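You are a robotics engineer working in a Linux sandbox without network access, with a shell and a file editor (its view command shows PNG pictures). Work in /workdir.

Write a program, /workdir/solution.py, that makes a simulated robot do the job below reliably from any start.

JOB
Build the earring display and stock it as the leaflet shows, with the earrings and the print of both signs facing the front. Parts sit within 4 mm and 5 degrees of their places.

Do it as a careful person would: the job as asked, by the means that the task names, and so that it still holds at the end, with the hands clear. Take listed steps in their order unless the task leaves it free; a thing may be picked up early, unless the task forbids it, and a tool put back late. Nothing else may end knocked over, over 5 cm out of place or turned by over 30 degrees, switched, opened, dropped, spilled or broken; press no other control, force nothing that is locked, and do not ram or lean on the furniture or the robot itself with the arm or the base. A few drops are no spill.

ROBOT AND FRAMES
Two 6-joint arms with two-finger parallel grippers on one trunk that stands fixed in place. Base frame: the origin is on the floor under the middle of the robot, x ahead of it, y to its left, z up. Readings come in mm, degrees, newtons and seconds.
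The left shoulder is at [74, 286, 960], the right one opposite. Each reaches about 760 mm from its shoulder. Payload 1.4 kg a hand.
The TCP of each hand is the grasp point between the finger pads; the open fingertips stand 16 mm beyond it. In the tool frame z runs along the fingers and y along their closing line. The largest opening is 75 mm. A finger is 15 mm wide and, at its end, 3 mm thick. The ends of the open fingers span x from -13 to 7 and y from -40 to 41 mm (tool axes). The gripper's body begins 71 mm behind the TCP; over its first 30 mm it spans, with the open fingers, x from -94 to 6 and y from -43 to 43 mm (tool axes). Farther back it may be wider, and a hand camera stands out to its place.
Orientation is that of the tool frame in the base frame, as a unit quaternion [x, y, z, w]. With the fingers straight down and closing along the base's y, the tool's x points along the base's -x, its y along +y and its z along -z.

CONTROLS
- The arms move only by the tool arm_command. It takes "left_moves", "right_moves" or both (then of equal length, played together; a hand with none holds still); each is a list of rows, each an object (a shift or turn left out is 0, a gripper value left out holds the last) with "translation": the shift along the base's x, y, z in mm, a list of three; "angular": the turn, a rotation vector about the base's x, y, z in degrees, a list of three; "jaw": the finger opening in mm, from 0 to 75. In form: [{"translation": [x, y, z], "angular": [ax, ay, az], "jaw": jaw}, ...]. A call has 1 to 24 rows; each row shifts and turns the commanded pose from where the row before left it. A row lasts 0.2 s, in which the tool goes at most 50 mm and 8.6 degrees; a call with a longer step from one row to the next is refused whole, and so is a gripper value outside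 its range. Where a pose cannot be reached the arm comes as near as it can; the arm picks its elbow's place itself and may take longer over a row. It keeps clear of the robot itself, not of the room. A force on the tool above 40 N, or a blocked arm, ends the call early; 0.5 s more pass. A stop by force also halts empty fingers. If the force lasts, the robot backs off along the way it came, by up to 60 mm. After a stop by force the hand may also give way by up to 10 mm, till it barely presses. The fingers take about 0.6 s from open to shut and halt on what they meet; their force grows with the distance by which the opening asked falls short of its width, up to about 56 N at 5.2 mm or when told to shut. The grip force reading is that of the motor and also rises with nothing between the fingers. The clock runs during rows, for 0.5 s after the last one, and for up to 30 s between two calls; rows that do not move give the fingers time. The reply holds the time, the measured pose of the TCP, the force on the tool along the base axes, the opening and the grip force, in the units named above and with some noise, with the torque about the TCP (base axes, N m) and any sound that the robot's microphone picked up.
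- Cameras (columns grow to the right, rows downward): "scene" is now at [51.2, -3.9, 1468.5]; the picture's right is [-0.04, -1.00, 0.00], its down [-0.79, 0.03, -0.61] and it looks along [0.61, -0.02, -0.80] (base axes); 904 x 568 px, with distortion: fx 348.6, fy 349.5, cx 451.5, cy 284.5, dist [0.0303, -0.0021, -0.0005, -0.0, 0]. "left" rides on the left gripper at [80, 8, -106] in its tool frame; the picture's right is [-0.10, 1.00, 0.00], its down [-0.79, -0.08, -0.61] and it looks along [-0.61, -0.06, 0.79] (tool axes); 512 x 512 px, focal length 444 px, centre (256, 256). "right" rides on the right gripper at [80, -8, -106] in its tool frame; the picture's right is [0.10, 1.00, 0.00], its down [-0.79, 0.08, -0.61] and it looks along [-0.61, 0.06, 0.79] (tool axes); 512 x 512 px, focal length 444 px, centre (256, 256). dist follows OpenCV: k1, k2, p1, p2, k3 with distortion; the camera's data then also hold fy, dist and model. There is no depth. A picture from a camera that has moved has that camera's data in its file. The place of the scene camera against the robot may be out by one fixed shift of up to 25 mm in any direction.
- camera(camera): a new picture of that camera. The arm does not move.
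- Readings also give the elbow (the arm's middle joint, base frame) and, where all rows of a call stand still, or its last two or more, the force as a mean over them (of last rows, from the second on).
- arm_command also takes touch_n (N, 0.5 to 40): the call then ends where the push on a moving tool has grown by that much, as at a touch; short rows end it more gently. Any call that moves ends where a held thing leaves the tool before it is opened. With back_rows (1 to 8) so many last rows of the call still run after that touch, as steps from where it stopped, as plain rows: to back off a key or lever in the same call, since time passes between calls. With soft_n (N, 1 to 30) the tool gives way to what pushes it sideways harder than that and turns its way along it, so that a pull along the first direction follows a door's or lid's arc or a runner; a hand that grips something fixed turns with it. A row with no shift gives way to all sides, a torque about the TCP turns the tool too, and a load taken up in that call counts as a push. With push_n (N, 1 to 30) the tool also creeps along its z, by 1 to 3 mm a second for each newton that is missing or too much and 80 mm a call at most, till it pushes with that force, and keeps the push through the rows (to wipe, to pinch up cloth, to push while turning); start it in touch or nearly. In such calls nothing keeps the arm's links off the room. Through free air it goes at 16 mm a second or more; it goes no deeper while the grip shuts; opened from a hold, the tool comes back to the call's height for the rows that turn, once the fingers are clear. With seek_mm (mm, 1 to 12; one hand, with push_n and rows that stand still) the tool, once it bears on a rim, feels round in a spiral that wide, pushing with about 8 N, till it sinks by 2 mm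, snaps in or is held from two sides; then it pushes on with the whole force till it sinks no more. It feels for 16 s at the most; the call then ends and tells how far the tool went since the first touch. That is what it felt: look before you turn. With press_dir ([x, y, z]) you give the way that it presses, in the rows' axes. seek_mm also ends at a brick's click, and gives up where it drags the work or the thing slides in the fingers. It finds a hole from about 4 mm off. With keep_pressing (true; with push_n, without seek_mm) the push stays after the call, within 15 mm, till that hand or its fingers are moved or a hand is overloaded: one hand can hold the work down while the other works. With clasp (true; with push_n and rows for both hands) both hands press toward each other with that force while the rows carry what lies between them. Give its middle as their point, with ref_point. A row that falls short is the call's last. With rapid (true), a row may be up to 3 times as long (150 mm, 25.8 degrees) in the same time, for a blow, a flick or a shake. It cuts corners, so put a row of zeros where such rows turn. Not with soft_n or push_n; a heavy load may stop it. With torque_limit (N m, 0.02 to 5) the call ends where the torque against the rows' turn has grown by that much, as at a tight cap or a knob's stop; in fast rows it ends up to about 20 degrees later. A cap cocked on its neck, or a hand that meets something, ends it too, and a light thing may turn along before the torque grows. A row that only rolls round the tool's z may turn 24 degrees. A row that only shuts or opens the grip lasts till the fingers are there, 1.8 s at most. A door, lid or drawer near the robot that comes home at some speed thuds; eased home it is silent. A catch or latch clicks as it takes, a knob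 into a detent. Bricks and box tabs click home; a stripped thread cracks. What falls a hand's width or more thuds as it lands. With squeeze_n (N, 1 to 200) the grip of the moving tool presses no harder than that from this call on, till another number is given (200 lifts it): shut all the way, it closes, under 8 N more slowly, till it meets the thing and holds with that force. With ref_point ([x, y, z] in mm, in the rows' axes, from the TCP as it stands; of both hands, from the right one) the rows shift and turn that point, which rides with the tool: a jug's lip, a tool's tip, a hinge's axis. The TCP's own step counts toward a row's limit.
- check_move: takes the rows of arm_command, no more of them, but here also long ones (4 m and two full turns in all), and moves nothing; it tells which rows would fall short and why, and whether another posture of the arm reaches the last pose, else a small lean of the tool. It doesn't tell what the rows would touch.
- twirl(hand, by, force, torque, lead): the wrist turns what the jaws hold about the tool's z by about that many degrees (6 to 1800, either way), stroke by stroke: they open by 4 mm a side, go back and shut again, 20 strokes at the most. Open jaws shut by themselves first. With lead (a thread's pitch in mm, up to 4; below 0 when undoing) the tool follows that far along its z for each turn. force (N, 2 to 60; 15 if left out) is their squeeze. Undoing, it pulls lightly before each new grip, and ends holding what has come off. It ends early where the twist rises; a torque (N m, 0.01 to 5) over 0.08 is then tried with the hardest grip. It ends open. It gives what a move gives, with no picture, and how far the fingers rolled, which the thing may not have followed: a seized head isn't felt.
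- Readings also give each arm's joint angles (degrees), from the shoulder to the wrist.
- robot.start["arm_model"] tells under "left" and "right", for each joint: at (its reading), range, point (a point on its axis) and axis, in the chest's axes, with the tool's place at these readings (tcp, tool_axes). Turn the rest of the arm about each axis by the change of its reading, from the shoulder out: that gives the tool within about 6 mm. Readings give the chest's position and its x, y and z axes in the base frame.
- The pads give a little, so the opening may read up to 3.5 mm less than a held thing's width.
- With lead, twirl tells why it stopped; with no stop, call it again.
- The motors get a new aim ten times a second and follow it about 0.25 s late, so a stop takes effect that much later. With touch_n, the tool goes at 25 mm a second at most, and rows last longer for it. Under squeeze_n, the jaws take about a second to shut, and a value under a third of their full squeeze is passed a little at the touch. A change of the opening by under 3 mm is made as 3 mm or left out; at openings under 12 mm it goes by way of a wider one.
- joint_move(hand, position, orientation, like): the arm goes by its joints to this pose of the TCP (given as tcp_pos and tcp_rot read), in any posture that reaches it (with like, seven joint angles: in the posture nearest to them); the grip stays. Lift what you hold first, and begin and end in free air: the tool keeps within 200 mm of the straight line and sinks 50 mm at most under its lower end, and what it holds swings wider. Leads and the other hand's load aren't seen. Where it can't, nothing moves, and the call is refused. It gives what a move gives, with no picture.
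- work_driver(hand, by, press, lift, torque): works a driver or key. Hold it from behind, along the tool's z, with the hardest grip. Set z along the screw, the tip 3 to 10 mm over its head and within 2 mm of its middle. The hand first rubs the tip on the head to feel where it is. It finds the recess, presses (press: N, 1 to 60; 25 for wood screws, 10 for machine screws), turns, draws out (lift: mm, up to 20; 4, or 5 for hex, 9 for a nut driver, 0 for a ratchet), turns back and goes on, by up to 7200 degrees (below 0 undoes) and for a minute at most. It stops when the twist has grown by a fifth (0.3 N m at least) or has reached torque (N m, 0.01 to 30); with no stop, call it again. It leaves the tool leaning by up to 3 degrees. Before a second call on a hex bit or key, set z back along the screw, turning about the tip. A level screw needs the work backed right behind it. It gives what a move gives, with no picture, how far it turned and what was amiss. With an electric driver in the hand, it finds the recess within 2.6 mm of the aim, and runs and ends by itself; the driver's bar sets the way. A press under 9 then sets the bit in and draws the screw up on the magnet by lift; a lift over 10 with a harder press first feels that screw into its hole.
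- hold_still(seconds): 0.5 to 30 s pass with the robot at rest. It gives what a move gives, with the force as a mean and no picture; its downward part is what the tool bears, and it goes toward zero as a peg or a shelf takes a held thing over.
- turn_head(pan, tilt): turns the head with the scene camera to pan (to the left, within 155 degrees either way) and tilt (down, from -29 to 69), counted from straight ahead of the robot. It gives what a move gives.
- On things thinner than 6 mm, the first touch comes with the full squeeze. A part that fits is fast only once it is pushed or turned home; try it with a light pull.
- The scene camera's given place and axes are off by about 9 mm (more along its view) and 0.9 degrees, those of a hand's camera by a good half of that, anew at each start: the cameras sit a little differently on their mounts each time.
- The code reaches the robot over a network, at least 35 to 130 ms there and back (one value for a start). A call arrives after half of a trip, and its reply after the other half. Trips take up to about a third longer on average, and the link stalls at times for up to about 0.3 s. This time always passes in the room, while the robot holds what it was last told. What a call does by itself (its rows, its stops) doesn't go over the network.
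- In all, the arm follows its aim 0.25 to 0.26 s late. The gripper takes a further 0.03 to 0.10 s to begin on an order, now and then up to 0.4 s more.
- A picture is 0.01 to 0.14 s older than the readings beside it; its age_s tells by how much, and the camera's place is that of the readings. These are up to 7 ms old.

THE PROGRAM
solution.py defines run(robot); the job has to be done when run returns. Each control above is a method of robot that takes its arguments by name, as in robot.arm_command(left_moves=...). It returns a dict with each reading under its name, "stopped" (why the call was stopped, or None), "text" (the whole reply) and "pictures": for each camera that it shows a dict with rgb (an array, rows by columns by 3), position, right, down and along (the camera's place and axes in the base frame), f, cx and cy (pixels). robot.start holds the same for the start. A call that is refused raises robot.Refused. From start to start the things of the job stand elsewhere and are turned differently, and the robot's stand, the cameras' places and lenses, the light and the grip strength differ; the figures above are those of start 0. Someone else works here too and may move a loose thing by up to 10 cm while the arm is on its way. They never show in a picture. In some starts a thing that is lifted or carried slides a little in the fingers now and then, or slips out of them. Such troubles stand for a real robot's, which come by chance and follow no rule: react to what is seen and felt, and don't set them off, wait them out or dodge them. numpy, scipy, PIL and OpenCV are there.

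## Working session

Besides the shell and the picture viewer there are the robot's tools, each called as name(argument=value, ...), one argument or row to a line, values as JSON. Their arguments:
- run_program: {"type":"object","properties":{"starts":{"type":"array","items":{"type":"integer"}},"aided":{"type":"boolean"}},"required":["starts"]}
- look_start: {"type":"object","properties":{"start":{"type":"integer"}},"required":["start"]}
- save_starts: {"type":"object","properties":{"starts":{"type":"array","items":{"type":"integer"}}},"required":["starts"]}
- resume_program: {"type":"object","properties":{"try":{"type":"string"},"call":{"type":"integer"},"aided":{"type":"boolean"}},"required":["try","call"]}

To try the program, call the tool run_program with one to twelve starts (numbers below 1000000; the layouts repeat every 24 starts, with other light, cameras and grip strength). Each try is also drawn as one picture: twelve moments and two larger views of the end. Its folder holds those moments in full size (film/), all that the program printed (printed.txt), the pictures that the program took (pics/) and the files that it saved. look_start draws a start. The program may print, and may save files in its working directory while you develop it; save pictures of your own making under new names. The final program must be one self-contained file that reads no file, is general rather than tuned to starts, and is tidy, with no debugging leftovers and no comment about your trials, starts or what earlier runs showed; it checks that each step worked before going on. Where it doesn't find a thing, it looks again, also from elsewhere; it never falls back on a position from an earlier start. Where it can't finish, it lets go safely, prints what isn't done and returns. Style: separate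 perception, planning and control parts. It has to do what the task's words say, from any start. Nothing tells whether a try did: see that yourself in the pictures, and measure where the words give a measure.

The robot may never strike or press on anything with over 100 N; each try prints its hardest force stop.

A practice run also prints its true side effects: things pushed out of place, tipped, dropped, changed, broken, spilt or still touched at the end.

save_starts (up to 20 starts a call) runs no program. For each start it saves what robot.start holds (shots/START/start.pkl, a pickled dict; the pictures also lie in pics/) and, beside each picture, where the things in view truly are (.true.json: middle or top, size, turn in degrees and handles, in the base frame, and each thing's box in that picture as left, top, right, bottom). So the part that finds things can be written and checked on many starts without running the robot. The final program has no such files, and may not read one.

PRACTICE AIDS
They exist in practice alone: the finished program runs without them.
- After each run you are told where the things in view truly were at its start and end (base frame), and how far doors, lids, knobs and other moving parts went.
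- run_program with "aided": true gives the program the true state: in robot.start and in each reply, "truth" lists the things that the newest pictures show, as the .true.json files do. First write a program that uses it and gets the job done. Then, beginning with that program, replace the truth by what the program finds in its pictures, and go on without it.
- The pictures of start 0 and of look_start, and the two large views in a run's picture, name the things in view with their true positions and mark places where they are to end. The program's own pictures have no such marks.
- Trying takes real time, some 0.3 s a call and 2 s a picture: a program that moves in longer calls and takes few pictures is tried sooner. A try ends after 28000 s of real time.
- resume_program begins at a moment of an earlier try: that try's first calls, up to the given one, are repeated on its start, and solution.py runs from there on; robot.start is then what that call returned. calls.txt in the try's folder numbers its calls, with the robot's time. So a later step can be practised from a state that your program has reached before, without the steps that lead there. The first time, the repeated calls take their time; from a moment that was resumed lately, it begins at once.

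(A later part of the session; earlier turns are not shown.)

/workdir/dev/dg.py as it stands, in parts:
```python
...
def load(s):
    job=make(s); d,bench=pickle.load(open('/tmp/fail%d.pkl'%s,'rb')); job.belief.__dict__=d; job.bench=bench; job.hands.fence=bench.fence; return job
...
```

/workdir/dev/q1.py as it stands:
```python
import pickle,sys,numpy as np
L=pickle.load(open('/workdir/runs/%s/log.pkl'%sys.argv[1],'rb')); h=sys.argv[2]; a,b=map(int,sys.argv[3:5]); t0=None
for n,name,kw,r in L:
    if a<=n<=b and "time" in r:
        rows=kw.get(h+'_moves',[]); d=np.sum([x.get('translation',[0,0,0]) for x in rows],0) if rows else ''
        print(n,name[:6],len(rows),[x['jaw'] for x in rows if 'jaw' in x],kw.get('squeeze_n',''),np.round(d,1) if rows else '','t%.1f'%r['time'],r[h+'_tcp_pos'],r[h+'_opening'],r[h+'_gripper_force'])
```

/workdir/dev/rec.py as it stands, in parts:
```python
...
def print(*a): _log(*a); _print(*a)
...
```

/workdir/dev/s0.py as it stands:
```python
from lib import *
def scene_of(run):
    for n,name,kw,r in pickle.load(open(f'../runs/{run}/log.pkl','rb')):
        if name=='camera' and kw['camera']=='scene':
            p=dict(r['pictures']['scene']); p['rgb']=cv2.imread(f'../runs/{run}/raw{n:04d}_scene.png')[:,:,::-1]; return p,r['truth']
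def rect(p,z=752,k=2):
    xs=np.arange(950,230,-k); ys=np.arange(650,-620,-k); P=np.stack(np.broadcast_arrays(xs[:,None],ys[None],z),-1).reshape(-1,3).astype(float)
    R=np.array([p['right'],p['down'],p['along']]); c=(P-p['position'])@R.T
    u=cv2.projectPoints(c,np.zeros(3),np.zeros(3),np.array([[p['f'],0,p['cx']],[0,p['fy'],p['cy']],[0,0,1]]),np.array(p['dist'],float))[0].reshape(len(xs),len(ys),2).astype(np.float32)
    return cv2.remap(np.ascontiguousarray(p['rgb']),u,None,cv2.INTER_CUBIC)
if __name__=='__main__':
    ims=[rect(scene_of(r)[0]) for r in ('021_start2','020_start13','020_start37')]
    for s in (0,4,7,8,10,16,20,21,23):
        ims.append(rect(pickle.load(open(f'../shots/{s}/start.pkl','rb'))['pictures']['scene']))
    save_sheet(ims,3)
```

View /tmp/s.png

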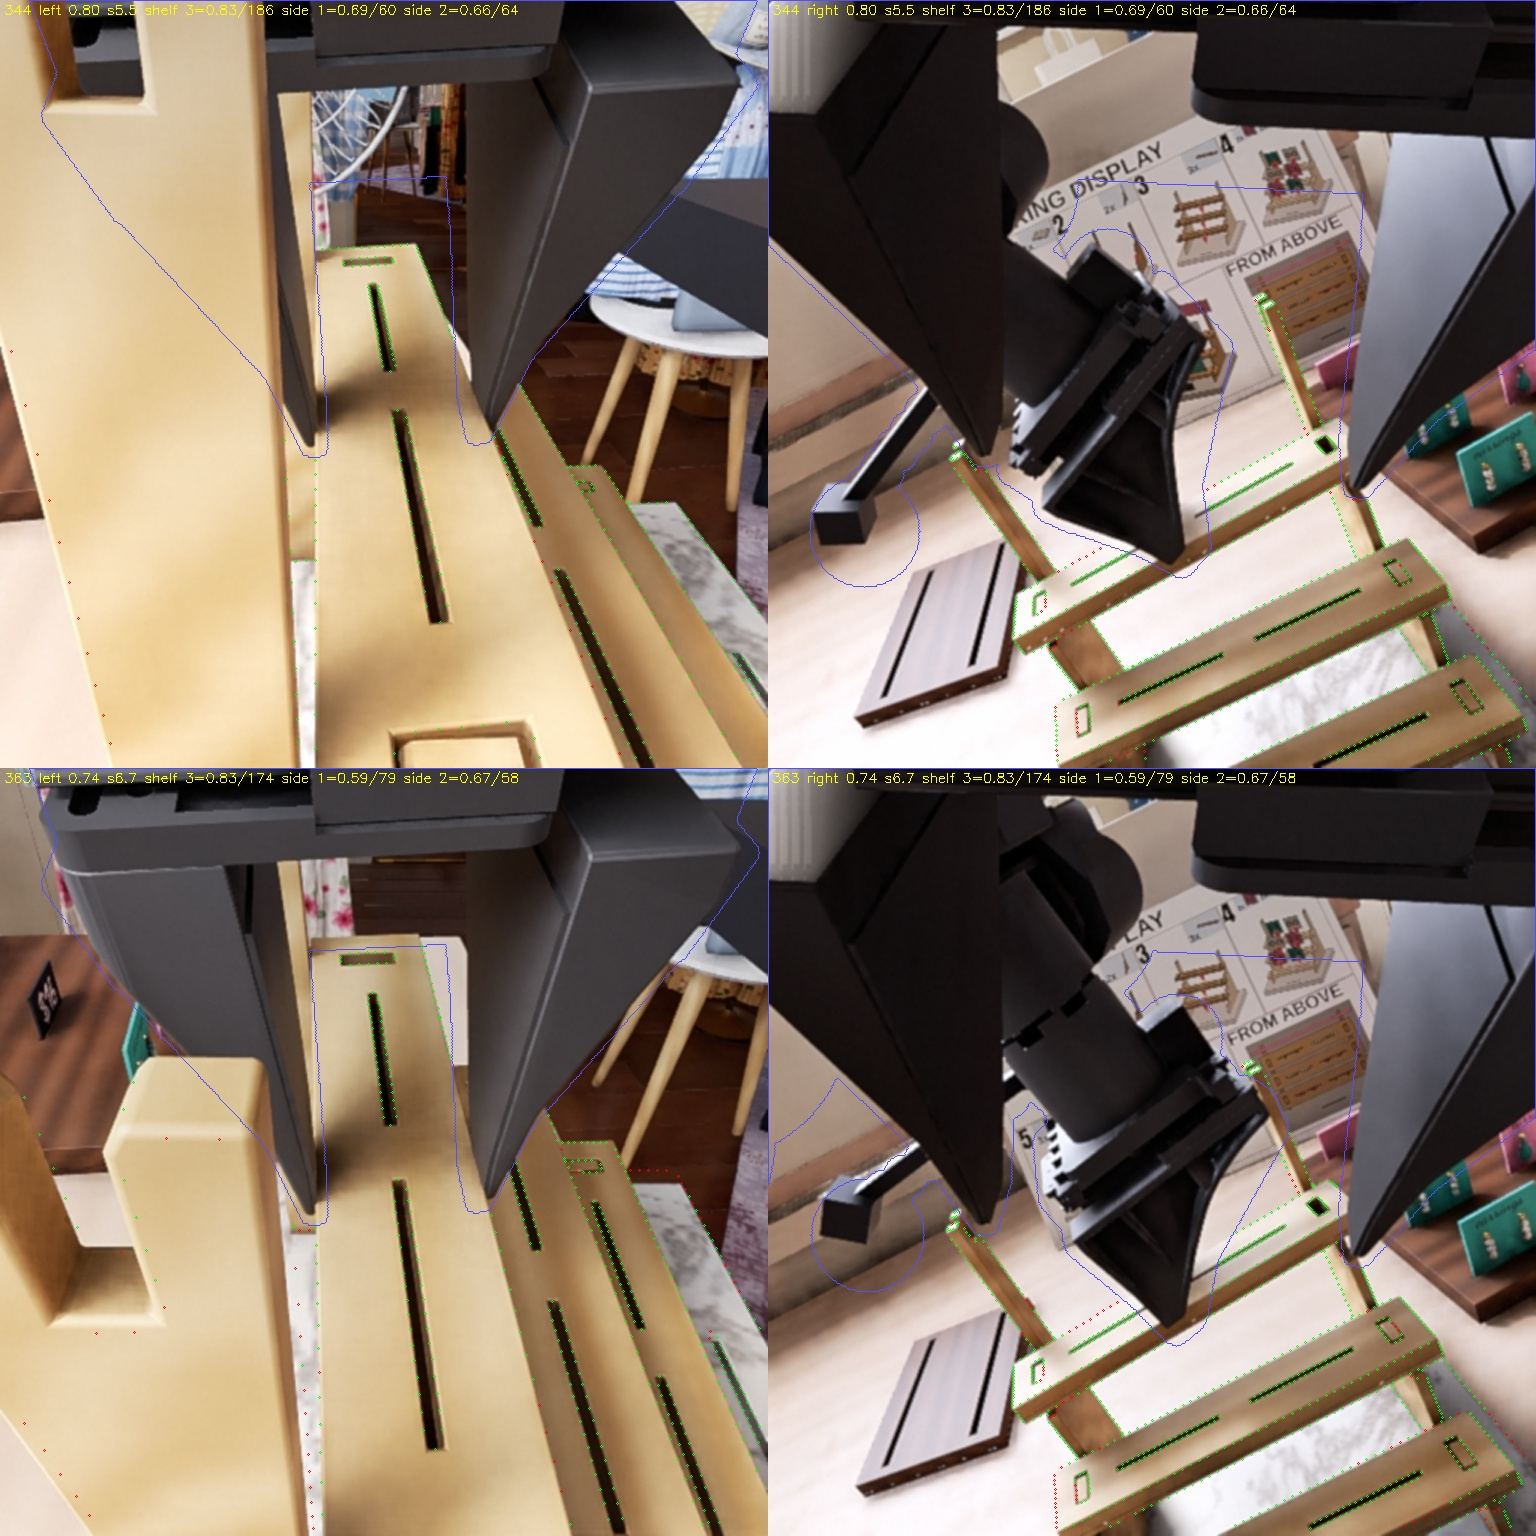

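```bash
cd /workdir/dev; cat > tq.py <<'EOF'
import pickle,sys,numpy as np
L=pickle.load(open('/workdir/runs/%s/log.pkl'%sys.argv[1],'rb')); a,b=map(int,sys.argv[2:4]); keys=sys.argv[4].split(','); last=None
for n,name,kw,r in L:
    if a<=n<=b and r.get('truth') and (name=='camera' and kw['camera']==sys.argv[5]):
        T=r['truth']; T=T if isinstance(T,list) else T.get('things',T)
        s=' | '.join('%s %d/%d'%(','.join('%d'%v for v in t['centre']),t['yaw'],t['tilt']) for k in keys for t in sorted([t for t in T if k in t['name']],key=lambda t:t['centre'][1 if k=='side' else 2]))
        if s!=last: print(n,s)
        last=s
EOF
python3 tq.py 032_start38 322 419 side,shelf,base right; python3 q1.py 032_start38 left 338 372 | cut -c1-120
```

```text
323 403,-88,855 -95/0 | 417,81,855 -95/0 | 358,1,786 85/0 | 400,-3,828 85/0 | 437,-8,913 -94/8 | 393,-2,750 -95/0
326 403,-88,856 -95/0 | 417,82,856 -95/0 | 359,1,786 85/0 | 400,-3,828 85/0 | 444,-2,899 -95/8 | 393,-2,750 -95/0
329 403,-89,856 -95/1 | 417,81,855 -95/0 | 359,1,786 86/0 | 400,-3,828 85/0 | 444,-2,891 -95/7 | 393,-2,750 -95/0
332 403,-87,856 -95/1 | 418,82,856 -95/0 | 359,1,786 85/0 | 401,-2,828 85/0 | 444,-5,884 -95/6 | 393,-2,750 -95/0
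335 403,-87,856 -95/0 | 418,82,856 -95/0 | 359,1,786 85/0 | 401,-2,828 85/0 | 444,-4,886 -95/7 | 393,-2,750 -95/0
338 404,-89,856 -95/0 | 418,81,856 -95/0 | 359,1,787 85/0 | 401,-3,828 85/0 | 444,-6,881 -94/7 | 393,-2,750 -95/0
341 403,-88,856 -95/0 | 417,82,856 -95/1 | 359,1,786 86/0 | 401,-2,828 86/0 | 443,-5,877 -94/6 | 393,-2,750 -95/0
344 404,-88,856 -95/0 | 417,83,856 -95/1 | 359,1,786 86/0 | 401,-2,828 86/0 | 443,-4,877 -94/5 | 393,-2,750 -95/0
347 404,-87,856 -95/1 | 417,84,856 -95/2 | 359,2,786 86/0 | 401,-1,828 86/0 | 444,-3,877 -94/5 | 393,-2,750 -95/0
350 404,-85,856 -95/2 | 417,85,856 -95/2 | 359,2,786 86/0 | 401,0,828 85/0 | 443,-1,877 -94/5 | 393,-2,750 -95/0
354 407,-84,858 -95/3 | 418,86,856 -95/3 | 359,2,789 86/2 | 402,0,830 86/1 | 446,-1,880 -93/6 | 393,-2,750 -95/0
357 407,-85,858 -95/3 | 417,85,856 -95/2 | 359,2,788 86/1 | 402,0,830 86/1 | 445,-1,877 -93/6 | 393,-2,750 -95/0
360 406,-84,857 -95/3 | 418,86,856 -95/3 | 359,2,788 86/1 | 402,1,829 86/1 | 445,0,877 -93/5 | 393,-2,750 -95/0
363 410,-86,860 -95/4 | 418,84,856 -95/2 | 360,2,790 86/4 | 403,-1,831 87/2 | 448,-3,878 -92/5 | 393,-2,750 -95/0
366 409,-87,859 -95/3 | 418,84,856 -95/1 | 360,1,790 86/4 | 403,-2,831 86/2 | 447,-3,878 -92/5 | 393,-2,750 -95/0
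370 410,-85,860 -95/4 | 418,85,856 -95/2 | 360,2,791 86/4 | 404,0,831 87/3 | 448,-1,878 -91/5 | 393,-2,750 -95/0
373 411,-85,860 -95/4 | 418,86,856 -95/3 | 360,2,791 86/4 | 403,0,831 87/2 | 448,-1,878 -91/5 | 393,-2,750 -95/0
376 409,-86,859 -95/4 | 418,85,856 -95/2 | 360,2,790 86/4 | 403,0,831 87/2 | 447,-2,878 -92/5 | 393,-2,750 -95/0
379 409,-85,859 -95/4 | 417,86,856 -95/3 | 360,2,790 86/3 | 403,0,831 87/2 | 446,-1,878 -91/4 | 393,-2,750 -95/0
382 409,-85,859 -95/4 | 416,86,856 -95/3 | 359,3,790 86/3 | 402,1,831 87/2 | 446,0,878 -91/4 | 393,-2,750 -95/0
386 410,-83,860 -95/5 | 416,87,856 -95/3 | 360,3,791 86/3 | 403,1,832 87/2 | 447,0,878 -91/4 | 393,-2,750 -95/0
389 411,-83,860 -95/5 | 416,87,856 -95/3 | 360,3,791 86/3 | 403,1,832 87/2 | 447,1,878 -91/4 | 393,-2,750 -95/0
392 410,-84,860 -95/4 | 417,87,856 -95/3 | 360,3,790 86/3 | 403,1,831 87/2 | 447,0,878 -91/4 | 393,-2,750 -95/0
395 410,-84,860 -95/5 | 417,87,856 -95/3 | 360,3,791 86/3 | 403,1,831 87/2 | 447,0,878 -91/4 | 393,-2,750 -95/0
398 411,-83,860 -95/5 | 417,87,856 -95/3 | 360,3,791 86/3 | 403,1,832 87/2 | 447,0,878 -91/4 | 393,-2,750 -95/0
402 411,-83,860 -95/5 | 417,87,856 -95/3 | 360,3,791 86/3 | 403,1,832 87/2 | 447,0,877 -91/4 | 393,-2,750 -95/0
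405 411,-83,860 -95/5 | 417,87,856 -95/3 | 360,3,791 86/3 | 403,1,832 87/2 | 448,0,877 -91/4 | 393,-2,750 -95/0
408 411,-84,860 -95/5 | 417,86,856 -95/3 | 360,3,791 86/3 | 403,1,831 87/2 | 447,0,877 -91/4 | 393,-2,750 -95/0
411 411,-84,860 -95/5 | 417,86,856 -95/3 | 360,3,791 86/3 | 403,1,832 87/2 | 447,0,877 -91/4 | 393,-2,750 -95/0
414 411,-83,860 -95/5 | 417,87,856 -95/3 | 360,3,791 86/3 | 403,1,832 87/2 | 447,0,877 -91/4 | 393,-2,750 -95/0
339 arm_co 6 []  [ -3.9   6.9 -10.2] t459.8 [445.8, 9.1, 892.5] 35.1 50.3
342 arm_co 11 []  [ 6.8 -2.7 15.8] t463.2 [447.4, 9.9, 893.9] 35.1 50.3
345 arm_co 11 []  [0.9 0.5 2.3] t466.5 [447.9, 10.9, 894.4] 35.1 49.7
348 arm_co 11 []  [0.3 0.5 1.1] t469.9 [447.7, 12.0, 894.6] 35.1 50.2
351 arm_co 2 []  [-2.9  0.3 -3.4] t471.7 [447.9, 13.5, 897.8] 35.1 50.0
352 arm_co 2 []  [ 7.2 -0.9 -0.4] t472.8 [450.1, 12.5, 897.4] 35.1 49.8
355 arm_co 6 []  [ -9.6   3.  -13.1] t476.1 [448.6, 10.2, 894.3] 35.1 50.0
358 arm_co 11 []  [ 8.8 -0.3 17.7] t479.5 [449.8, 11.8, 895.8] 35.1 49.9
361 arm_co 11 []  [10.4 -6.8  0.4] t482.9 [452.7, 8.4, 896.5] 35.1 49.4
364 arm_co 11 []  [-4.4 -3.5 -3. ] t487.1 [451.3, 6.8, 896.0] 35.4 50.3
367 arm_co 4 []  [-3.8 -1.4 -7. ] t490.3 [451.5, 8.2, 896.0] 35.4 50.6
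368 arm_co 3 []  [-0.1 -0.8  0.3] t491.4 [451.8, 8.5, 896.0] 35.4 50.6
371 arm_co 6 []  [  2.1   8.1 -13.5] t495.1 [451.8, 9.8, 895.6] 35.4 49.7
```

```bash
cd /workdir/dev; cat > sh.py <<'EOF'
import re,sys,glob
for f in sorted(sum([glob.glob('/workdir/runs/%s*/say.txt'%r) for r in sys.argv[2:]],[])):
    on=False; out=[]
    for l in open(f):
        w=l.split()
        if ' INSTALL ' in l:
            on=w[2]==sys.argv[1]
            if on: out.append('%s %s e%s:'%(f.split('/')[3][:11],w[0],w[-3])); e=int(w[-3]); second=False
        elif on and len(w)>4 and w[1] in('hover','land','sweep','press','upright'):
            a,b=[eval(x) for x in w[2:4]]; lean=eval(w[-1])
            if w[1]=='hover' and a[2]<9.5: second=True
            if second: out[-1]+=' %s(%.0f|%.1f,%.1f,%.0f;%.0f)'%(w[1][0],a[2],-e*b[0],b[1],b[2],-e*sum(lean)/2)
            else: out[-1]+=' '+w[1][0].upper()
    print('\n'.join(o[:330] for o in out))
EOF
python3 sh.py shelf 027 028 029 030 031 032
```

```text
027_start26 210 e1: H L S h(4|-2.7,1.5,20;-1) l(4|-2.6,2.6,12;-1) s(1|0.2,0.1,8;-0) p(0|-0.2,-0.1,0;-3)
027_start26 253 e-1: H L S h(5|-2.7,2.1,19;-2) l(4|-2.7,1.6,12;-0) s(1|-0.9,-0.5,1;-1)
027_start26 297 e-1: H L S h(2|-2.0,0.6,16;-1) l(4|-1.8,-0.0,12;0) s(1|-0.5,-0.3,8;-1) p(0|-0.5,-0.5,0;-1) u(0|-0.6,-0.5,0;-1)
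027_start32 186 e-1: H L S h(6|-1.7,3.4,21;-1) l(5|-1.9,3.1,12;0) s(1|-0.9,-0.5,3;-1) p(0|-1.1,1.0,0;-0)
027_start32 234 e-1: H L S h(3|-1.3,0.6,17;-0) l(3|-1.3,1.8,12;-0) s(2|-1.1,-0.6,2;-3) u(2|-1.1,-0.3,2;-1)
027_start32 282 e-1: H L S h(3|-1.8,1.1,15;-2) l(5|-1.7,1.0,12;-2) s(2|-0.8,-0.4,3;-3) p(1|-0.4,0.1,1;-3) u(1|-0.7,0.2,-0;-1)
027_start5 233 e-1:
027_start5 257 e-1: H L S S S H L S S S H L H L H L S h(3|-2.6,2.3,16;-2) l(5|-2.4,2.6,12;-2) s(0|-0.8,-0.3,8;-3) p(0|-0.6,0.4,0;-1)
027_start5 350 e-1: H L S h(7|-2.6,1.1,19;-1) l(8|-2.9,-0.7,12;-1) s(2|-1.1,-0.6,5;-2) p(1|-1.1,0.1,0;-1)
027_start5 395 e1: H L S H L S P U
028_start27 277 e-1: H L S H L S
028_start27 320 e-1: H L S h(4|-3.0,2.1,19;-2) l(4|-3.0,1.6,12;-2) s(1|-1.3,-0.5,12;-0) s(1|-1.1,-0.3,7;-2) p(-0|-0.9,0.1,0;-3) u(-1|-1.0,-0.1,0;-0)
028_start27 372 e-1: H L S h(2|-2.3,0.9,16;-2) l(5|-1.9,1.2,13;-1) s(2|-0.7,-0.4,2;-2) u(2|-0.7,-0.4,2;-0)
028_start31 232 e-1:
028_start31 240 e-1: H L S h(8|-0.9,3.2,24;-0) l(6|-2.1,3.1,12;-1) s(1|-1.0,-0.9,6;-2) p(-0|-1.0,0.6,-0;-0)
028_start31 284 e-1: H L S h(4|-1.8,1.1,18;-1) l(5|-2.9,1.8,12;-1) s(1|-1.1,0.1,7;-3) p(0|-0.7,0.5,0;-3) u(1|-0.7,-0.2,0;0)
028_start31 333 e-1: H L S h(3|-2.5,0.9,16;-1) l(2|-2.1,0.8,12;0) s(1|-0.6,-0.6,1;-0)
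028_start50 236 e1: H L h(2|-2.1,0.6,17;-1) l(1|-1.8,1.6,12;-1) s(2|-1.0,-0.6,10;-2) s(2|0.4,-0.3,5;-0) p(0|-1.0,-0.4,-0;-1)
028_start50 285 e-1: H L S h(4|-2.9,3.0,19;-2) l(4|-2.5,2.8,12;-1) s(1|-0.8,0.1,2;-3) u(-0|-0.7,-0.0,1;-2) u(-0|-0.2,-0.2,1;0)
028_start50 334 e-1: H L S h(1|-2.5,0.6,15;-2) l(3|-2.4,0.4,12;-0) s(2|-0.6,-0.9,1;-1)
029_start52 164 e-1: H L S h(6|-1.7,3.2,22;-1) l(5|-2.4,2.9,12;-1) s(2|-0.8,-0.5,5;-3) p(1|-0.6,0.2,1;-3)
029_start52 209 e-1: H L S S h(6|-3.1,2.3,21;-2) l(3|-2.8,1.9,12;-0) s(2|-0.6,0.3,12;1) s(2|-0.5,-0.5,3;-3) p(0|-0.3,-0.2,0;-3) u(1|-0.4,0.0,-0;-0)
029_start52 263 e-1: H L S h(5|-0.9,0.9,18;-1) l(2|-1.1,0.8,12;-0) s(2|-0.5,0.7,10;-0) s(1|0.2,-0.7,1;-1)
030_start52 182 e-1: H L S S h(5|-3.0,1.2,20;-1) l(3|-2.1,0.3,12;-1) s(1|-0.8,-0.1,8;-4) p(-0|-0.5,-0.3,0;-2)
030_start52 232 e-1: H L S h(7|-1.9,2.3,23;-1) l(5|-2.7,2.2,12;-2) s(1|-0.9,-0.2,5;-2) p(1|-0.8,0.2,1;-3) u(2|-0.2,0.1,1;0)
030_start52 279 e-1: H L S h(2|-0.9,0.5,15;-1) l(2|-1.4,0.6,12;-0) s(2|0.0,-0.6,1;-0)
031_start33 145 e-1: H L S h(5|-2.7,2.8,20;-3) l(5|-1.8,1.0,12;-2) s(1|-0.7,-0.9,4;-4) p(-0|-0.7,-0.6,0;-3) u(0|0.7,-0.7,1;-1)
031_start33 194 e-1: H L S h(6|-3.5,3.0,20;-1) l(5|-3.3,2.2,12;-1) s(2|0.2,-0.9,1;-0)
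031_start33 237 e-1: H L S h(2|-2.6,1.7,17;-1) l(4|-2.1,0.7,12;-0) s(0|0.4,-0.4,2;-1)
032_start38 203 e-1: H L S S S h(5|1.1,-0.5,18;1) l(2|0.6,1.2,12;-1) s(2|-1.0,-0.4,4;-3) p(0|0.5,-0.1,0;1)
032_start38 255 e-1: H L S S h(5|-3.0,3.4,19;-2) l(4|-2.3,2.8,12;-2) s(1|-0.5,-0.2,1;-3) u(2|0.0,0.1,2;0)
032_start38 302 e-1: H L S S h(4|-1.4,0.9,18;0) l(2|-2.4,-2.4,14;-0) s(2|-2.3,-0.9,13;-0) s(1|-2.4,-0.3,13;-1) s(1|-2.7,-1.9,13;-2) h(4|-2.0,0.0,16;-1) l(1|-2.0,-0.2,12;-1) s(1|-2.3,-0.7,12;-2) s(1|-0.8,5.1,10;-0) s(2|-0.9,4.5,11;0) h(1|-1.3,4.7,11;-1) l(2|-1.3,4.4,11;-1) s(1|-1.1,3.9,11;-1) s(1|-1.8,1.0,11;-1) s(1|-1.6,2.0,10;-
032_start55 259 e-1: H L S h(7|-2.8,3.6,23;-1) l(5|-2.6,3.2,12;-1) s(1|-1.0,-0.7,4;-2) p(0|-0.8,1.3,0;-2)
032_start55 304 e-1: H L S h(5|-3.2,3.1,21;-1) l(4|-2.0,3.2,12;0) s(1|-0.9,-0.2,2;-3) u(1|-0.4,0.0,3;-1)
032_start55 349 e1: H L S h(5|-2.8,0.7,19;-1) l(5|-2.8,-0.4,13;-0) s(1|-0.5,-1.1,9;-0) p(-0|-0.8,-0.3,-0;0)
```

```bash
cd /workdir/dev; python3 tq.py 032_start38 44 116 base left; python3 q1.py 032_start38 left 60 92 | cut -c1-100; cd ../runs/032_start38; python3 -c "
import cv2,numpy as np
ims=[cv2.resize(cv2.imread('fit%04d.jpg'%n),(512,512)) for n in (53,64,71,77,88,130)]
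cv2.imwrite('/tmp/s.png',np.vstack([np.hstack(ims[:3]),np.hstack(ims[3:])]))"; head -32 ../032_start55/say.txt | cut -c1-150; grep -n "no grip" -B6 -A4 ../032_start55/say.txt | cut -c1-150
```

```text
44 604,-4,750 -95/0
68 571,-5,750 -94/0
71 534,-5,750 -93/0
74 492,-9,750 -93/0
77 447,-9,750 -93/0
109 437,-7,750 -93/0
112 413,-4,750 -94/0
115 393,-2,750 -95/0
60 arm_co 1 []  [ 7.4 -6.7 29.2] t94.9 [609.9, 96.1, 782.7] 31.9 0.1
61 arm_co 1 []  [3.1 5.4 1.8] t95.7 [612.2, 98.5, 785.9] 31.9 0.1
62 arm_co 1 []  [-2.1 -6.3  0.1] t96.5 [611.5, 95.8, 786.1] 31.9 0.0
63 arm_co 6 []  [ -8.1   3.2 -41.5] t98.3 [611.5, 95.4, 771.0] 31.9 0.1
65 arm_co 1 [0.0] 200 [0 0 0] t99.4 [611.4, 94.8, 771.1] 26.4 49.6
66 arm_co 17 []  [-39.1   0.2  19.9] t103.5 [571.2, 95.3, 767.5] 26.7 50.1
67 arm_co 1 []  [  3.7  -0.8 -10.4] t104.2 [571.6, 96.6, 766.5] 26.4 50.1
69 arm_co 18 []  [-38.8   2.    9.5] t108.6 [529.8, 98.3, 765.8] 26.7 49.7
70 arm_co 1 []  [ -2.5   0.7 -11.5] t109.4 [529.3, 98.3, 765.3] 26.7 50.1
72 arm_co 18 []  [-38.3  -1.   12.6] t113.9 [483.3, 95.6, 765.3] 26.7 50.0
73 arm_co 1 []  [ -8.2  -2.  -13.4] t114.7 [482.8, 94.8, 765.2] 26.7 49.9
75 arm_co 18 []  [-37.6   1.6  14.1] t119.3 [435.2, 96.2, 765.3] 26.7 49.7
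76 arm_co 1 []  [-10.6  -1.3 -14.5] t120.1 [434.4, 95.4, 764.9] 26.7 50.2
78 arm_co 1 [31.0] 200 [0 0 0] t121.8 [434.8, 96.9, 765.2] 30.7 0.1
79 arm_co 8 []  [-14.8   2.   48.7] t124.0 [425.4, 96.3, 811.6] 30.7 0.0
80 arm_co 10 []  [30.9  4.3 -3.9] t126.8 [454.1, 100.9, 814.1] 30.7 0.1
82 arm_co 4 []  [  2.3 -11.2 -17.5] t128.3 [458.1, 92.9, 797.6] 30.7 0.0
84 arm_co 2 []  [ -1.7  -0.2 -12.1] t129.4 [459.0, 90.6, 789.7] 30.7 0.0
85 arm_co 1 []  [ 1.5  4.6 -0.6] t130.2 [457.2, 93.7, 786.4] 30.7 0.1
86 arm_co 1 []  [ 7.1 -8.8 18.9] t131.0 [458.0, 91.0, 788.7] 30.7 0.2
87 arm_co 6 []  [ -7.8   6.2 -33.2] t132.8 [457.8, 91.4, 775.0] 30.7 0.0
89 arm_co 1 [0.0] 200 [0 0 0] t133.9 [457.8, 91.9, 775.0] 26.4 49.9
90 arm_co 20 []  [-40.9   4.2  14.9] t136.3 [400.9, 90.3, 777.1] 0.0 38.7
91 arm_co 1 []  [ 2.  -0.4  3.3] t137.1 [400.6, 90.8, 777.5] 0.0 38.9
   search card rest 0.65 [ 540. -340.  -87.]
   search side rest 0.40 [ 849. -264.   82.]
   search base 0.77 [573. -52.  19.]
   search shelf 1 0.77 [373. -65.  86.]
   search shelf 2 0.80 [474. 209.  92.]
   search shelf 3 0.77 [384. 207.  83.]
   search side rest 0.42 [ 838. -264.   79.]
14   look 0.47 s4.9 card rest=0.65/82 side rest=0.20/63 base=0.73/162 shelf 1=0.60/22 shelf 2=0.44/15 shelf 3=0.00/0 BAD
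Setback: the left camera does not find the base.
   search side rest 0.37 [ 829. -263. -101.]
27 calibrated left [-0.5,-0.4,-0.6,-0.7,-1.3,-1.4] [3.,-0.4,-1.3,0.2,-0.3,-0.2]
37 calibrated right [-0.9,0.,-0.7,1.8,-1.2,0.8] [-3.9,-1.8,-0.3,0.3,-0.4,-0.1]
38 WORKPLACE [574.1,-52.8,18.9] [385.,-55.,-93.] 45
38 PARK shelf 1 [373.5,-64.2,86.] [350.,-320.,-90.] right 2.10
47 close 64.00 [-0.8,-0.,-0.3,-0.2,-0.1,-0.6]
51 held 35.40 [-1.,0.,-0.1,0.,-0.1,-0.5]
59 PARK shelf 2 [473.6,207.8,91.5] [470.,220.,-90.] left 2.15
69 close 64.00 [0.7,0.8,0.6,0.,-0.1,-0.]
73 held 35.30 [0.4,-0.,1.,0.,-0.1,-0.]
81 RIM right 45 45 [-101.8,38.4,26.1] [-0.,0.3,-1.]
93    rim [-3.8,-2.5,-10.2,0.8,0.,-0.2]
104    rim [-4.3,-1.6,-10.1,0.2,-0.,-0.1]
114    rim [-5.1,-2.4,-9.8,0.8,-0.2,-0.3]
125    rim [2.3,1.2,-1.,-0.3,0.3,0.1]
129    slide [-33.9,14.2,-1.7] lag [0.2,-6.3,0.7] F 17.00 slip [-0.3,0.9,-0.3] 26.60
132    slide [-25.7,-4.1,-17.3] lag [-5.9,-2.4,-3.1] F 16.35 slip [0.1,0.1,-1.] 26.80
135    slide [-21.,-4.6,-30.6] lag [-3.6,-2.,-5.9] F 18.08 slip [-0.1,0.6,-0.5] 26.70
138    slide [-18.6,-4.1,-33.3] lag [-5.2,-4.1,-7.3] F 19.84 slip [0.,4.2,1.8] 26.60
141    slide [-20.3,-6.3,-34.8] lag [-6.2,-5.1,-7.2] F 22.17 slip [-0.,1.1,3.5] 26.60
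144    slide [-21.3,-7.3,-34.6] lag [-4.7,-2.5,-9.1] F 23.00 slip [-0.,-0.5,4.3] 26.70
147    slide [-19.7,-4.7,-36.6] lag [-5.2,-2.4,-11.2] F 23.00 slip [0.1,0.1,4.4] 26.80
150    slide [-16.5,-4.,-31.8] lag [-1.2,-3.2,-7.6] F 23.00 slip [11.1,0.8,10.8] 0.00
32-150    slide [-16.5,-4.,-31.8] lag [-1.2,-3.2,-7.6] F 23.00 slip [11.1,0.8,10.8] 0.00
33-152 RIM left 13 13 [-101.8,17.,25.] [0.,-0.,-1.]
34-161    rim [-0.6,1.6,1.5,-0.4,-0.1,-0.1]
35-165    slide [-17.4,-6.3,-34.4] lag [-5.1,-0.5,-6.3] F 17.00 slip [0.5,-1.3,1.7] 26.60
36-168    slide [-20.2,-2.7,-33.8] lag [-7.9,1.6,-7.] F 18.98 slip [0.1,-1.3,3.4] 26.60
37-171    slide [-19.2,-0.1,-27.6] lag [-4.5,2.,-4.8] F 21.47 slip [0.,-0.8,5.1] 26.60
38:Setback: no grip on the side 2 is in reach.
39-   search side rest 0.40 [ 818. -239.   76.]
40-   search side rest 0.73 [614. 215. -80.]
41-178 INSTALL side 2 left 3.57 1 [0.,13.5,69.2] [-0.,0.8,-0.6]
42-186 close 38.00 [0.5,-0.5,0.1,-0.1,-0.1,-0.2]
```

View /tmp/s.png

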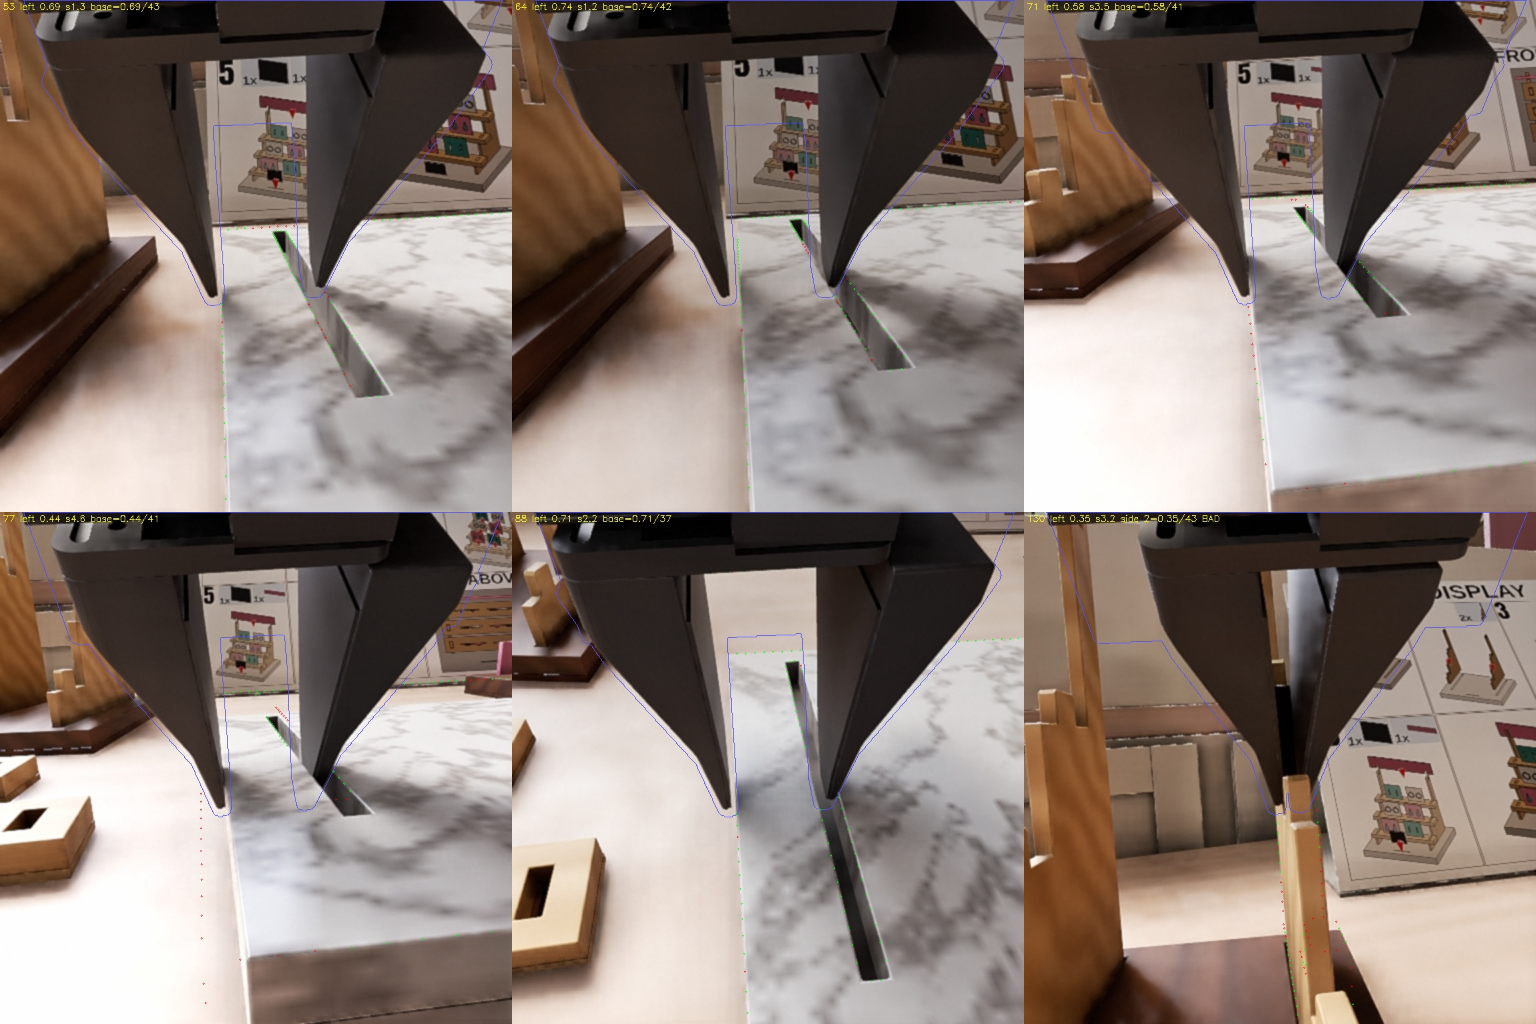

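```bash
cd /workdir/dev; cat s1.py; ls ../runs/032_start55/raw*scene* | head -5; ls ../shots | wc -l; ls *.py | tr '\n' ' '; cd ../runs/032_start55; python3 -c "
import cv2,numpy as np,glob
a=cv2.imread(sorted(glob.glob('raw*scene*'))[0]); a=cv2.resize(a[60:420,150:760],None,fx=2.5,fy=2.5)
ims=[cv2.resize(cv2.imread('fit%04d.jpg'%n),(508,508)) for n in (93,114,125)]
b=np.hstack(ims); cv2.imwrite('/tmp/s.png',np.vstack([a[:,:1524],b]))"
```

```text
from s0 import *
def fresh(q=None):
    B=Belief()
    for h in HANDS: B.read[h]=PARKED[h].copy(); B.opening[h]=75
    return B
def errs(B,T):
    out=''
    L=truth_list(T)
    for n in LOOSE_THINGS:
        if n not in B.parent: out+=' %s:NONE'%n; continue
        c=[t for k,t in L if k==kind_of(n)]
        if not c: out+=' %s:?'%n; continue
        sp=B.spot(n); t=min(c,key=lambda t:length(sp[:2]-t['centre'][:2])); out+=' %s:%s'%(n.replace('shelf','s'),fmt([np.r_[sp[:2]-t['centre'][:2],wrap(sp[2]-t['yaw'],180 if 'shelf' in n else 360)].round().astype(int)]))
    return out
def fmt(a): return ' '.join(np.array2string(x,precision=1,separator=',').replace(' ','') for x in a)
if __name__=='__main__':
    ims=[]
    for run in sys.argv[1:]:
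        p,T=scene_of(run); B=fresh(); t=time.time(); S=Survey(B,p); sh=[]; Survey.note=lambda s,n,b,sp:sh.append(b.share() if b else 0)
        miss=S.locate(); print(run,miss,np.array(sh),errs(B,T),'t%.1f'%(time.time()-t))
        if not miss:
            be=S.bench(); c=S.card_colours(); print('   ',be.front,''.join(c[k][0] for k in CARDS),[S.in_place(n) for n in LOOSE_THINGS])
            f=Fit(B,lambda g:dots_of_things(g,[S.view],g.things())); ims.append(draw_fit(S.view,[f],2)[300:850,400:1500]); ims.append(cv2.resize(np.dstack([(be.free*6).clip(0,255).astype(np.uint8)]*3),(1100,550)))
    save_sheet(ims[:4],2)
../runs/032_start55/raw0004_scene.png
../runs/032_start55/raw0006_scene.png
../runs/032_start55/raw0017_scene.png
../runs/032_start55/raw0019_scene.png
../runs/032_start55/raw0176_scene.png
24
a2.py build.py c1.py c2.py c3.py cl.py cl2.py d20.py dg.py dv.py e1.py e10.py e2.py e3.py e4.py e5.py e6.py e7.py e8.py e9.py ed.py edges.py exp.py f0.py f1.py f2.py fake.py fan.py fc.py g0.py geo0.py geo1.py jl.py k1.py k2.py k3.py k4.py kin0.py lay.py le.py le2.py lib.py ln.py ln2.py m0.py m1.py m2.py m3.py m4.py m5.py m6.py m7.py p1.py pathchk.py pk.py q1.py q2.py q3.py q4.py q5.py q6.py q7.py reach.py rec.py rf.py s0.py s1.py s2.py sh.py sheet.py st1.py st2.py t0.py t1.py t2.py tl.py tq.py v0.py w1.py w2.py w3.py xlib.py z1.py z2.py 
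```

View /tmp/s.png

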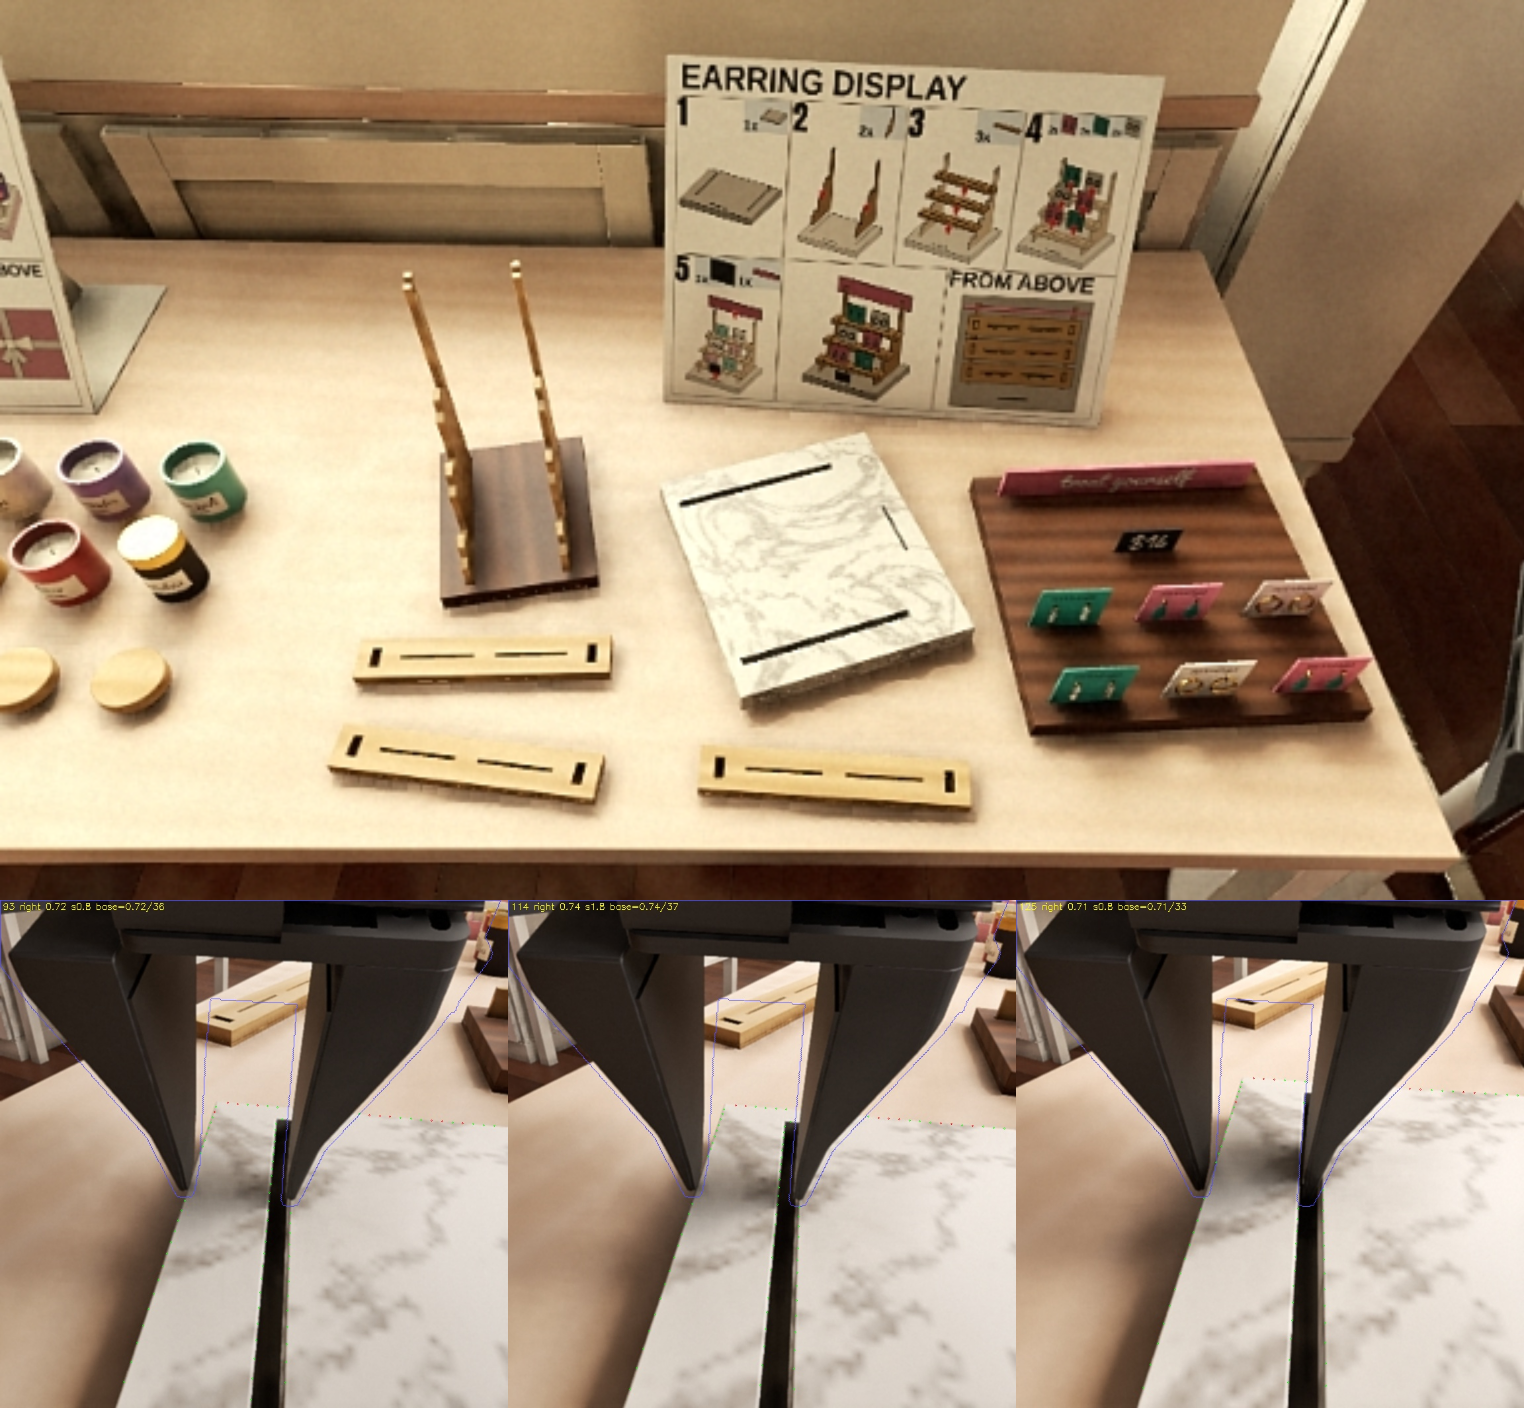

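```bash
cd /workdir/dev; python3 tq.py 032_start38 120 146 side left;python3 tq.py 032_start38 120 146 side right; python3 q1.py 032_start38 left 125 140 | cut -c1-100; cat rf.py; cat s0.py; grep -h "held\|high" ../runs/027_start5/say.txt | cut -c1-110 | head -30
```

```text
120 659,180,851 -102/0 | 676,258,851 -102/0
130 658,180,860 -103/5 | 674,257,851 -103/0
139 412,-87,879 -95/11 | 674,257,851 -103/0
142 407,-90,879 -95/8 | 674,257,851 -103/0
145 408,-93,876 -95/7 | 674,257,851 -103/0
140 412,-87,879 -95/11 | 674,257,851 -103/0
143 407,-90,879 -95/8 | 674,257,851 -103/0
146 408,-93,876 -95/7 | 674,257,851 -103/0
125 arm_co 1 []  [1.3 4.9 0.4] t193.8 [664.1, 176.7, 815.9] 37.4 0.0
127 arm_co 1 [0.0] 200 [0 0 0] t194.9 [664.4, 177.7, 816.4] 5.5 50.1
128 arm_co 1 []  [ 1.9 -2.  10.4] t195.9 [664.4, 175.9, 817.4] 5.5 49.8
129 arm_co 6 []  [ 3.8  2.7 44.4] t197.7 [662.3, 178.6, 843.8] 5.2 49.8
131 arm_co 1 [0.0] 200 [0 0 0] t198.7 [662.4, 178.6, 844.0] 5.2 50.2
132 arm_co 24 []  [-434.8  300.7  127.9] t204.8 [237.9, 482.9, 991.9] 5.2 49.9
133 arm_co 3 []  [-37.7  -9.2   4.1] t206.0 [199.2, 473.7, 995.8] 5.2 50.2
134 turn_h 0 []   t207.1 [199.2, 473.7, 995.7] 5.2 50.2
136 arm_co 24 []  [ 260.1 -480.2 -113.2] t212.9 [451.0, -6.6, 881.9] 5.2 50.0
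137 arm_co 4 []  [-44.4 -83.5 -18.2] t214.3 [411.9, -87.4, 868.8] 5.2 50.2
138 arm_co 0 []   t219.4 [411.7, -87.7, 868.6] 5.2 50.3
from lib import *
import glob
from PIL import Image
def load(run,n):
    run=glob.glob('../runs/%s*'%run)[0]
    B=object.__new__(Belief); B.__dict__=pickle.load(open('%s/b%04d.pkl'%(run,n),'rb')); B.cov=B.cov.astype(float)
    subjects,names,share,count=pickle.load(open('%s/n%04d.pkl'%(run,n),'rb')); views=[]
    for k in range(n-count+1,n+1):
        f=glob.glob('%s/raw%04d_*.png'%(run,k))[0]; views.append(View(B,f[:-4].split('_')[-1],np.array(Image.open(f).convert('RGB'))))
    return B,views,list(subjects),[str(n) for n in names]
if __name__=='__main__':
    B,views,subjects,names=load(sys.argv[1],int(sys.argv[2])); ims=[]
    print([B.spread(n,views[0].frame) for n in subjects])
    for k in (1,1,2,4):
        b=B.copy(); b.cov=b.cov*k*k; t=time.time(); f=best_fit(b,views,names); print(k,'%.2f %.1f %.2fs'%(f.share(),f.surprise,time.time()-t),[gap(B.relative(n,views[0].frame),f.belief.relative(n,views[0].frame)) for n in subjects]); ims+=[draw_fit(v,[f],1) for v in views]
    save_sheet(ims,4)
from lib import *
def scene_of(run):
    for n,name,kw,r in pickle.load(open(f'../runs/{run}/log.pkl','rb')):
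        if name=='camera' and kw['camera']=='scene':
            p=dict(r['pictures']['scene']); p['rgb']=cv2.imread(f'../runs/{run}/raw{n:04d}_scene.png')[:,:,::-1]; return p,r['truth']
def rect(p,z=752,k=2):
    xs=np.arange(950,230,-k); ys=np.arange(650,-620,-k); P=np.stack(np.broadcast_arrays(xs[:,None],ys[None],z),-1).reshape(-1,3).astype(float)
    R=np.array([p['right'],p['down'],p['along']]); c=(P-p['position'])@R.T
    u=cv2.projectPoints(c,np.zeros(3),np.zeros(3),np.array([[p['f'],0,p['cx']],[0,p['fy'],p['cy']],[0,0,1]]),np.array(p['dist'],float))[0].reshape(len(xs),len(ys),2).astype(np.float32)
    return cv2.remap(np.ascontiguousarray(p['rgb']),u,None,cv2.INTER_CUBIC)
if __name__=='__main__':
    ims=[rect(scene_of(r)[0]) for r in ('021_start2','020_start13','020_start37')]
    for s in (0,4,7,8,10,16,20,21,23):
        ims.append(rect(pickle.load(open(f'../shots/{s}/start.pkl','rb'))['pictures']['scene']))
    save_sheet(ims,3)
33 held 35.20 [0.9,-0.1,-0.1,-0.,0.5,-0.1]
53 held 35.40 [-3.3,-0.,0.4,0.,0.5,-0.1]
Setback: stopped in row 8 (left hand): the held thing left the tool; the commanded pose is now the measured on
167 held 5.50 [0.2,0.,-0.9,0.3,0.1,0.1]
172     high [-15.,-4.2,28.6] [-13.5,-3.2,49.] [0.2,8.2,-0.4] lean []
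206 held 5.50 [0.7,0.,-2.2,0.,0.2,0.]
210     high [-13.7,-2.3,32.8] [-12.5,-3.,51.3] [0.4,7.4,0.3] lean [-0.2]
273 held 35.20 [1.2,0.2,-0.9,0.,0.2,0.3]
278     high [-1.1,-3.3,36.7] [-2.,-2.1,47.3] [-1.8,-3.6,0.3] lean [-1.,-0.4]
365 held 35.20 [1.4,-0.1,-1.6,-0.,0.7,-0.]
369     high [-5.7,0.1,40.1] [-8.3,1.1,55.8] [-4.7,-5.3,0.1] lean [-1.1,0.]
406 held 35.20 [1.6,0.1,-0.3,-0.,0.,-0.1]
413     high [1.9,1.9,38.9] [3.4,1.8,57.1] [-3.9,6.2,0.2] lean [-0.3,0.]
457 held 1.10 [0.,0.,0.1,-0.1,0.4,-0.]
461     high [-5.9,-1.9,34.8] [-4.8,-1.6,45.3] [-0.6,11.,-0.2] lean [0.1,0.]
492 held 1.10 [-1.5,0.,-2.,-0.1,0.3,0.]
497     high [-5.6,2.1,35.2] [-4.5,2.3,45.8] [0.,11.2,-0.2] lean [0.3,0.2]
528 held 1.10 [4.4,0.6,-7.2,0.3,1.4,0.9]
532     high [4.6,0.2,38.2] [5.4,-0.5,47.1] [-0.,9.3,0.7] lean [-0.1,-0.1]
573 held 1.10 [0.7,0.,-0.6,-0.2,0.3,-0.1]
579     high [-4.8,1.4,29.4] [-3.9,1.3,39.4] [-0.1,10.5,0.2] lean [0.4,0.3]
611 held 1.10 [0.1,-0.,0.7,-0.2,0.2,-0.]
616     high [-7.4,1.8,33.] [-6.3,2.1,43.9] [0.3,11.4,-0.3] lean [-0.4,-0.2]
662 held 1.10 [-0.1,0.1,-1.,0.,-0.2,0.]
668     high [-4.6,2.7,31.] [-3.6,2.6,41.5] [0.4,11.,0.1] lean [0.1,-0.2]
704 held 1.10 [-0.4,-0.,1.9,0.1,0.4,0.1]
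710     high [-3.5,-0.3,36.2] [-2.2,-0.1,47.2] [-0.1,12.8,-0.2] lean [0.2,0.2]
747 held 4.00 [0.8,-0.1,0.6,0.1,-0.,-0.1]
751     high [1.7,4.,43.5] [3.9,5.7,55.9] [3.2,4.2,-0.7] lean [0.1,0.6]
```

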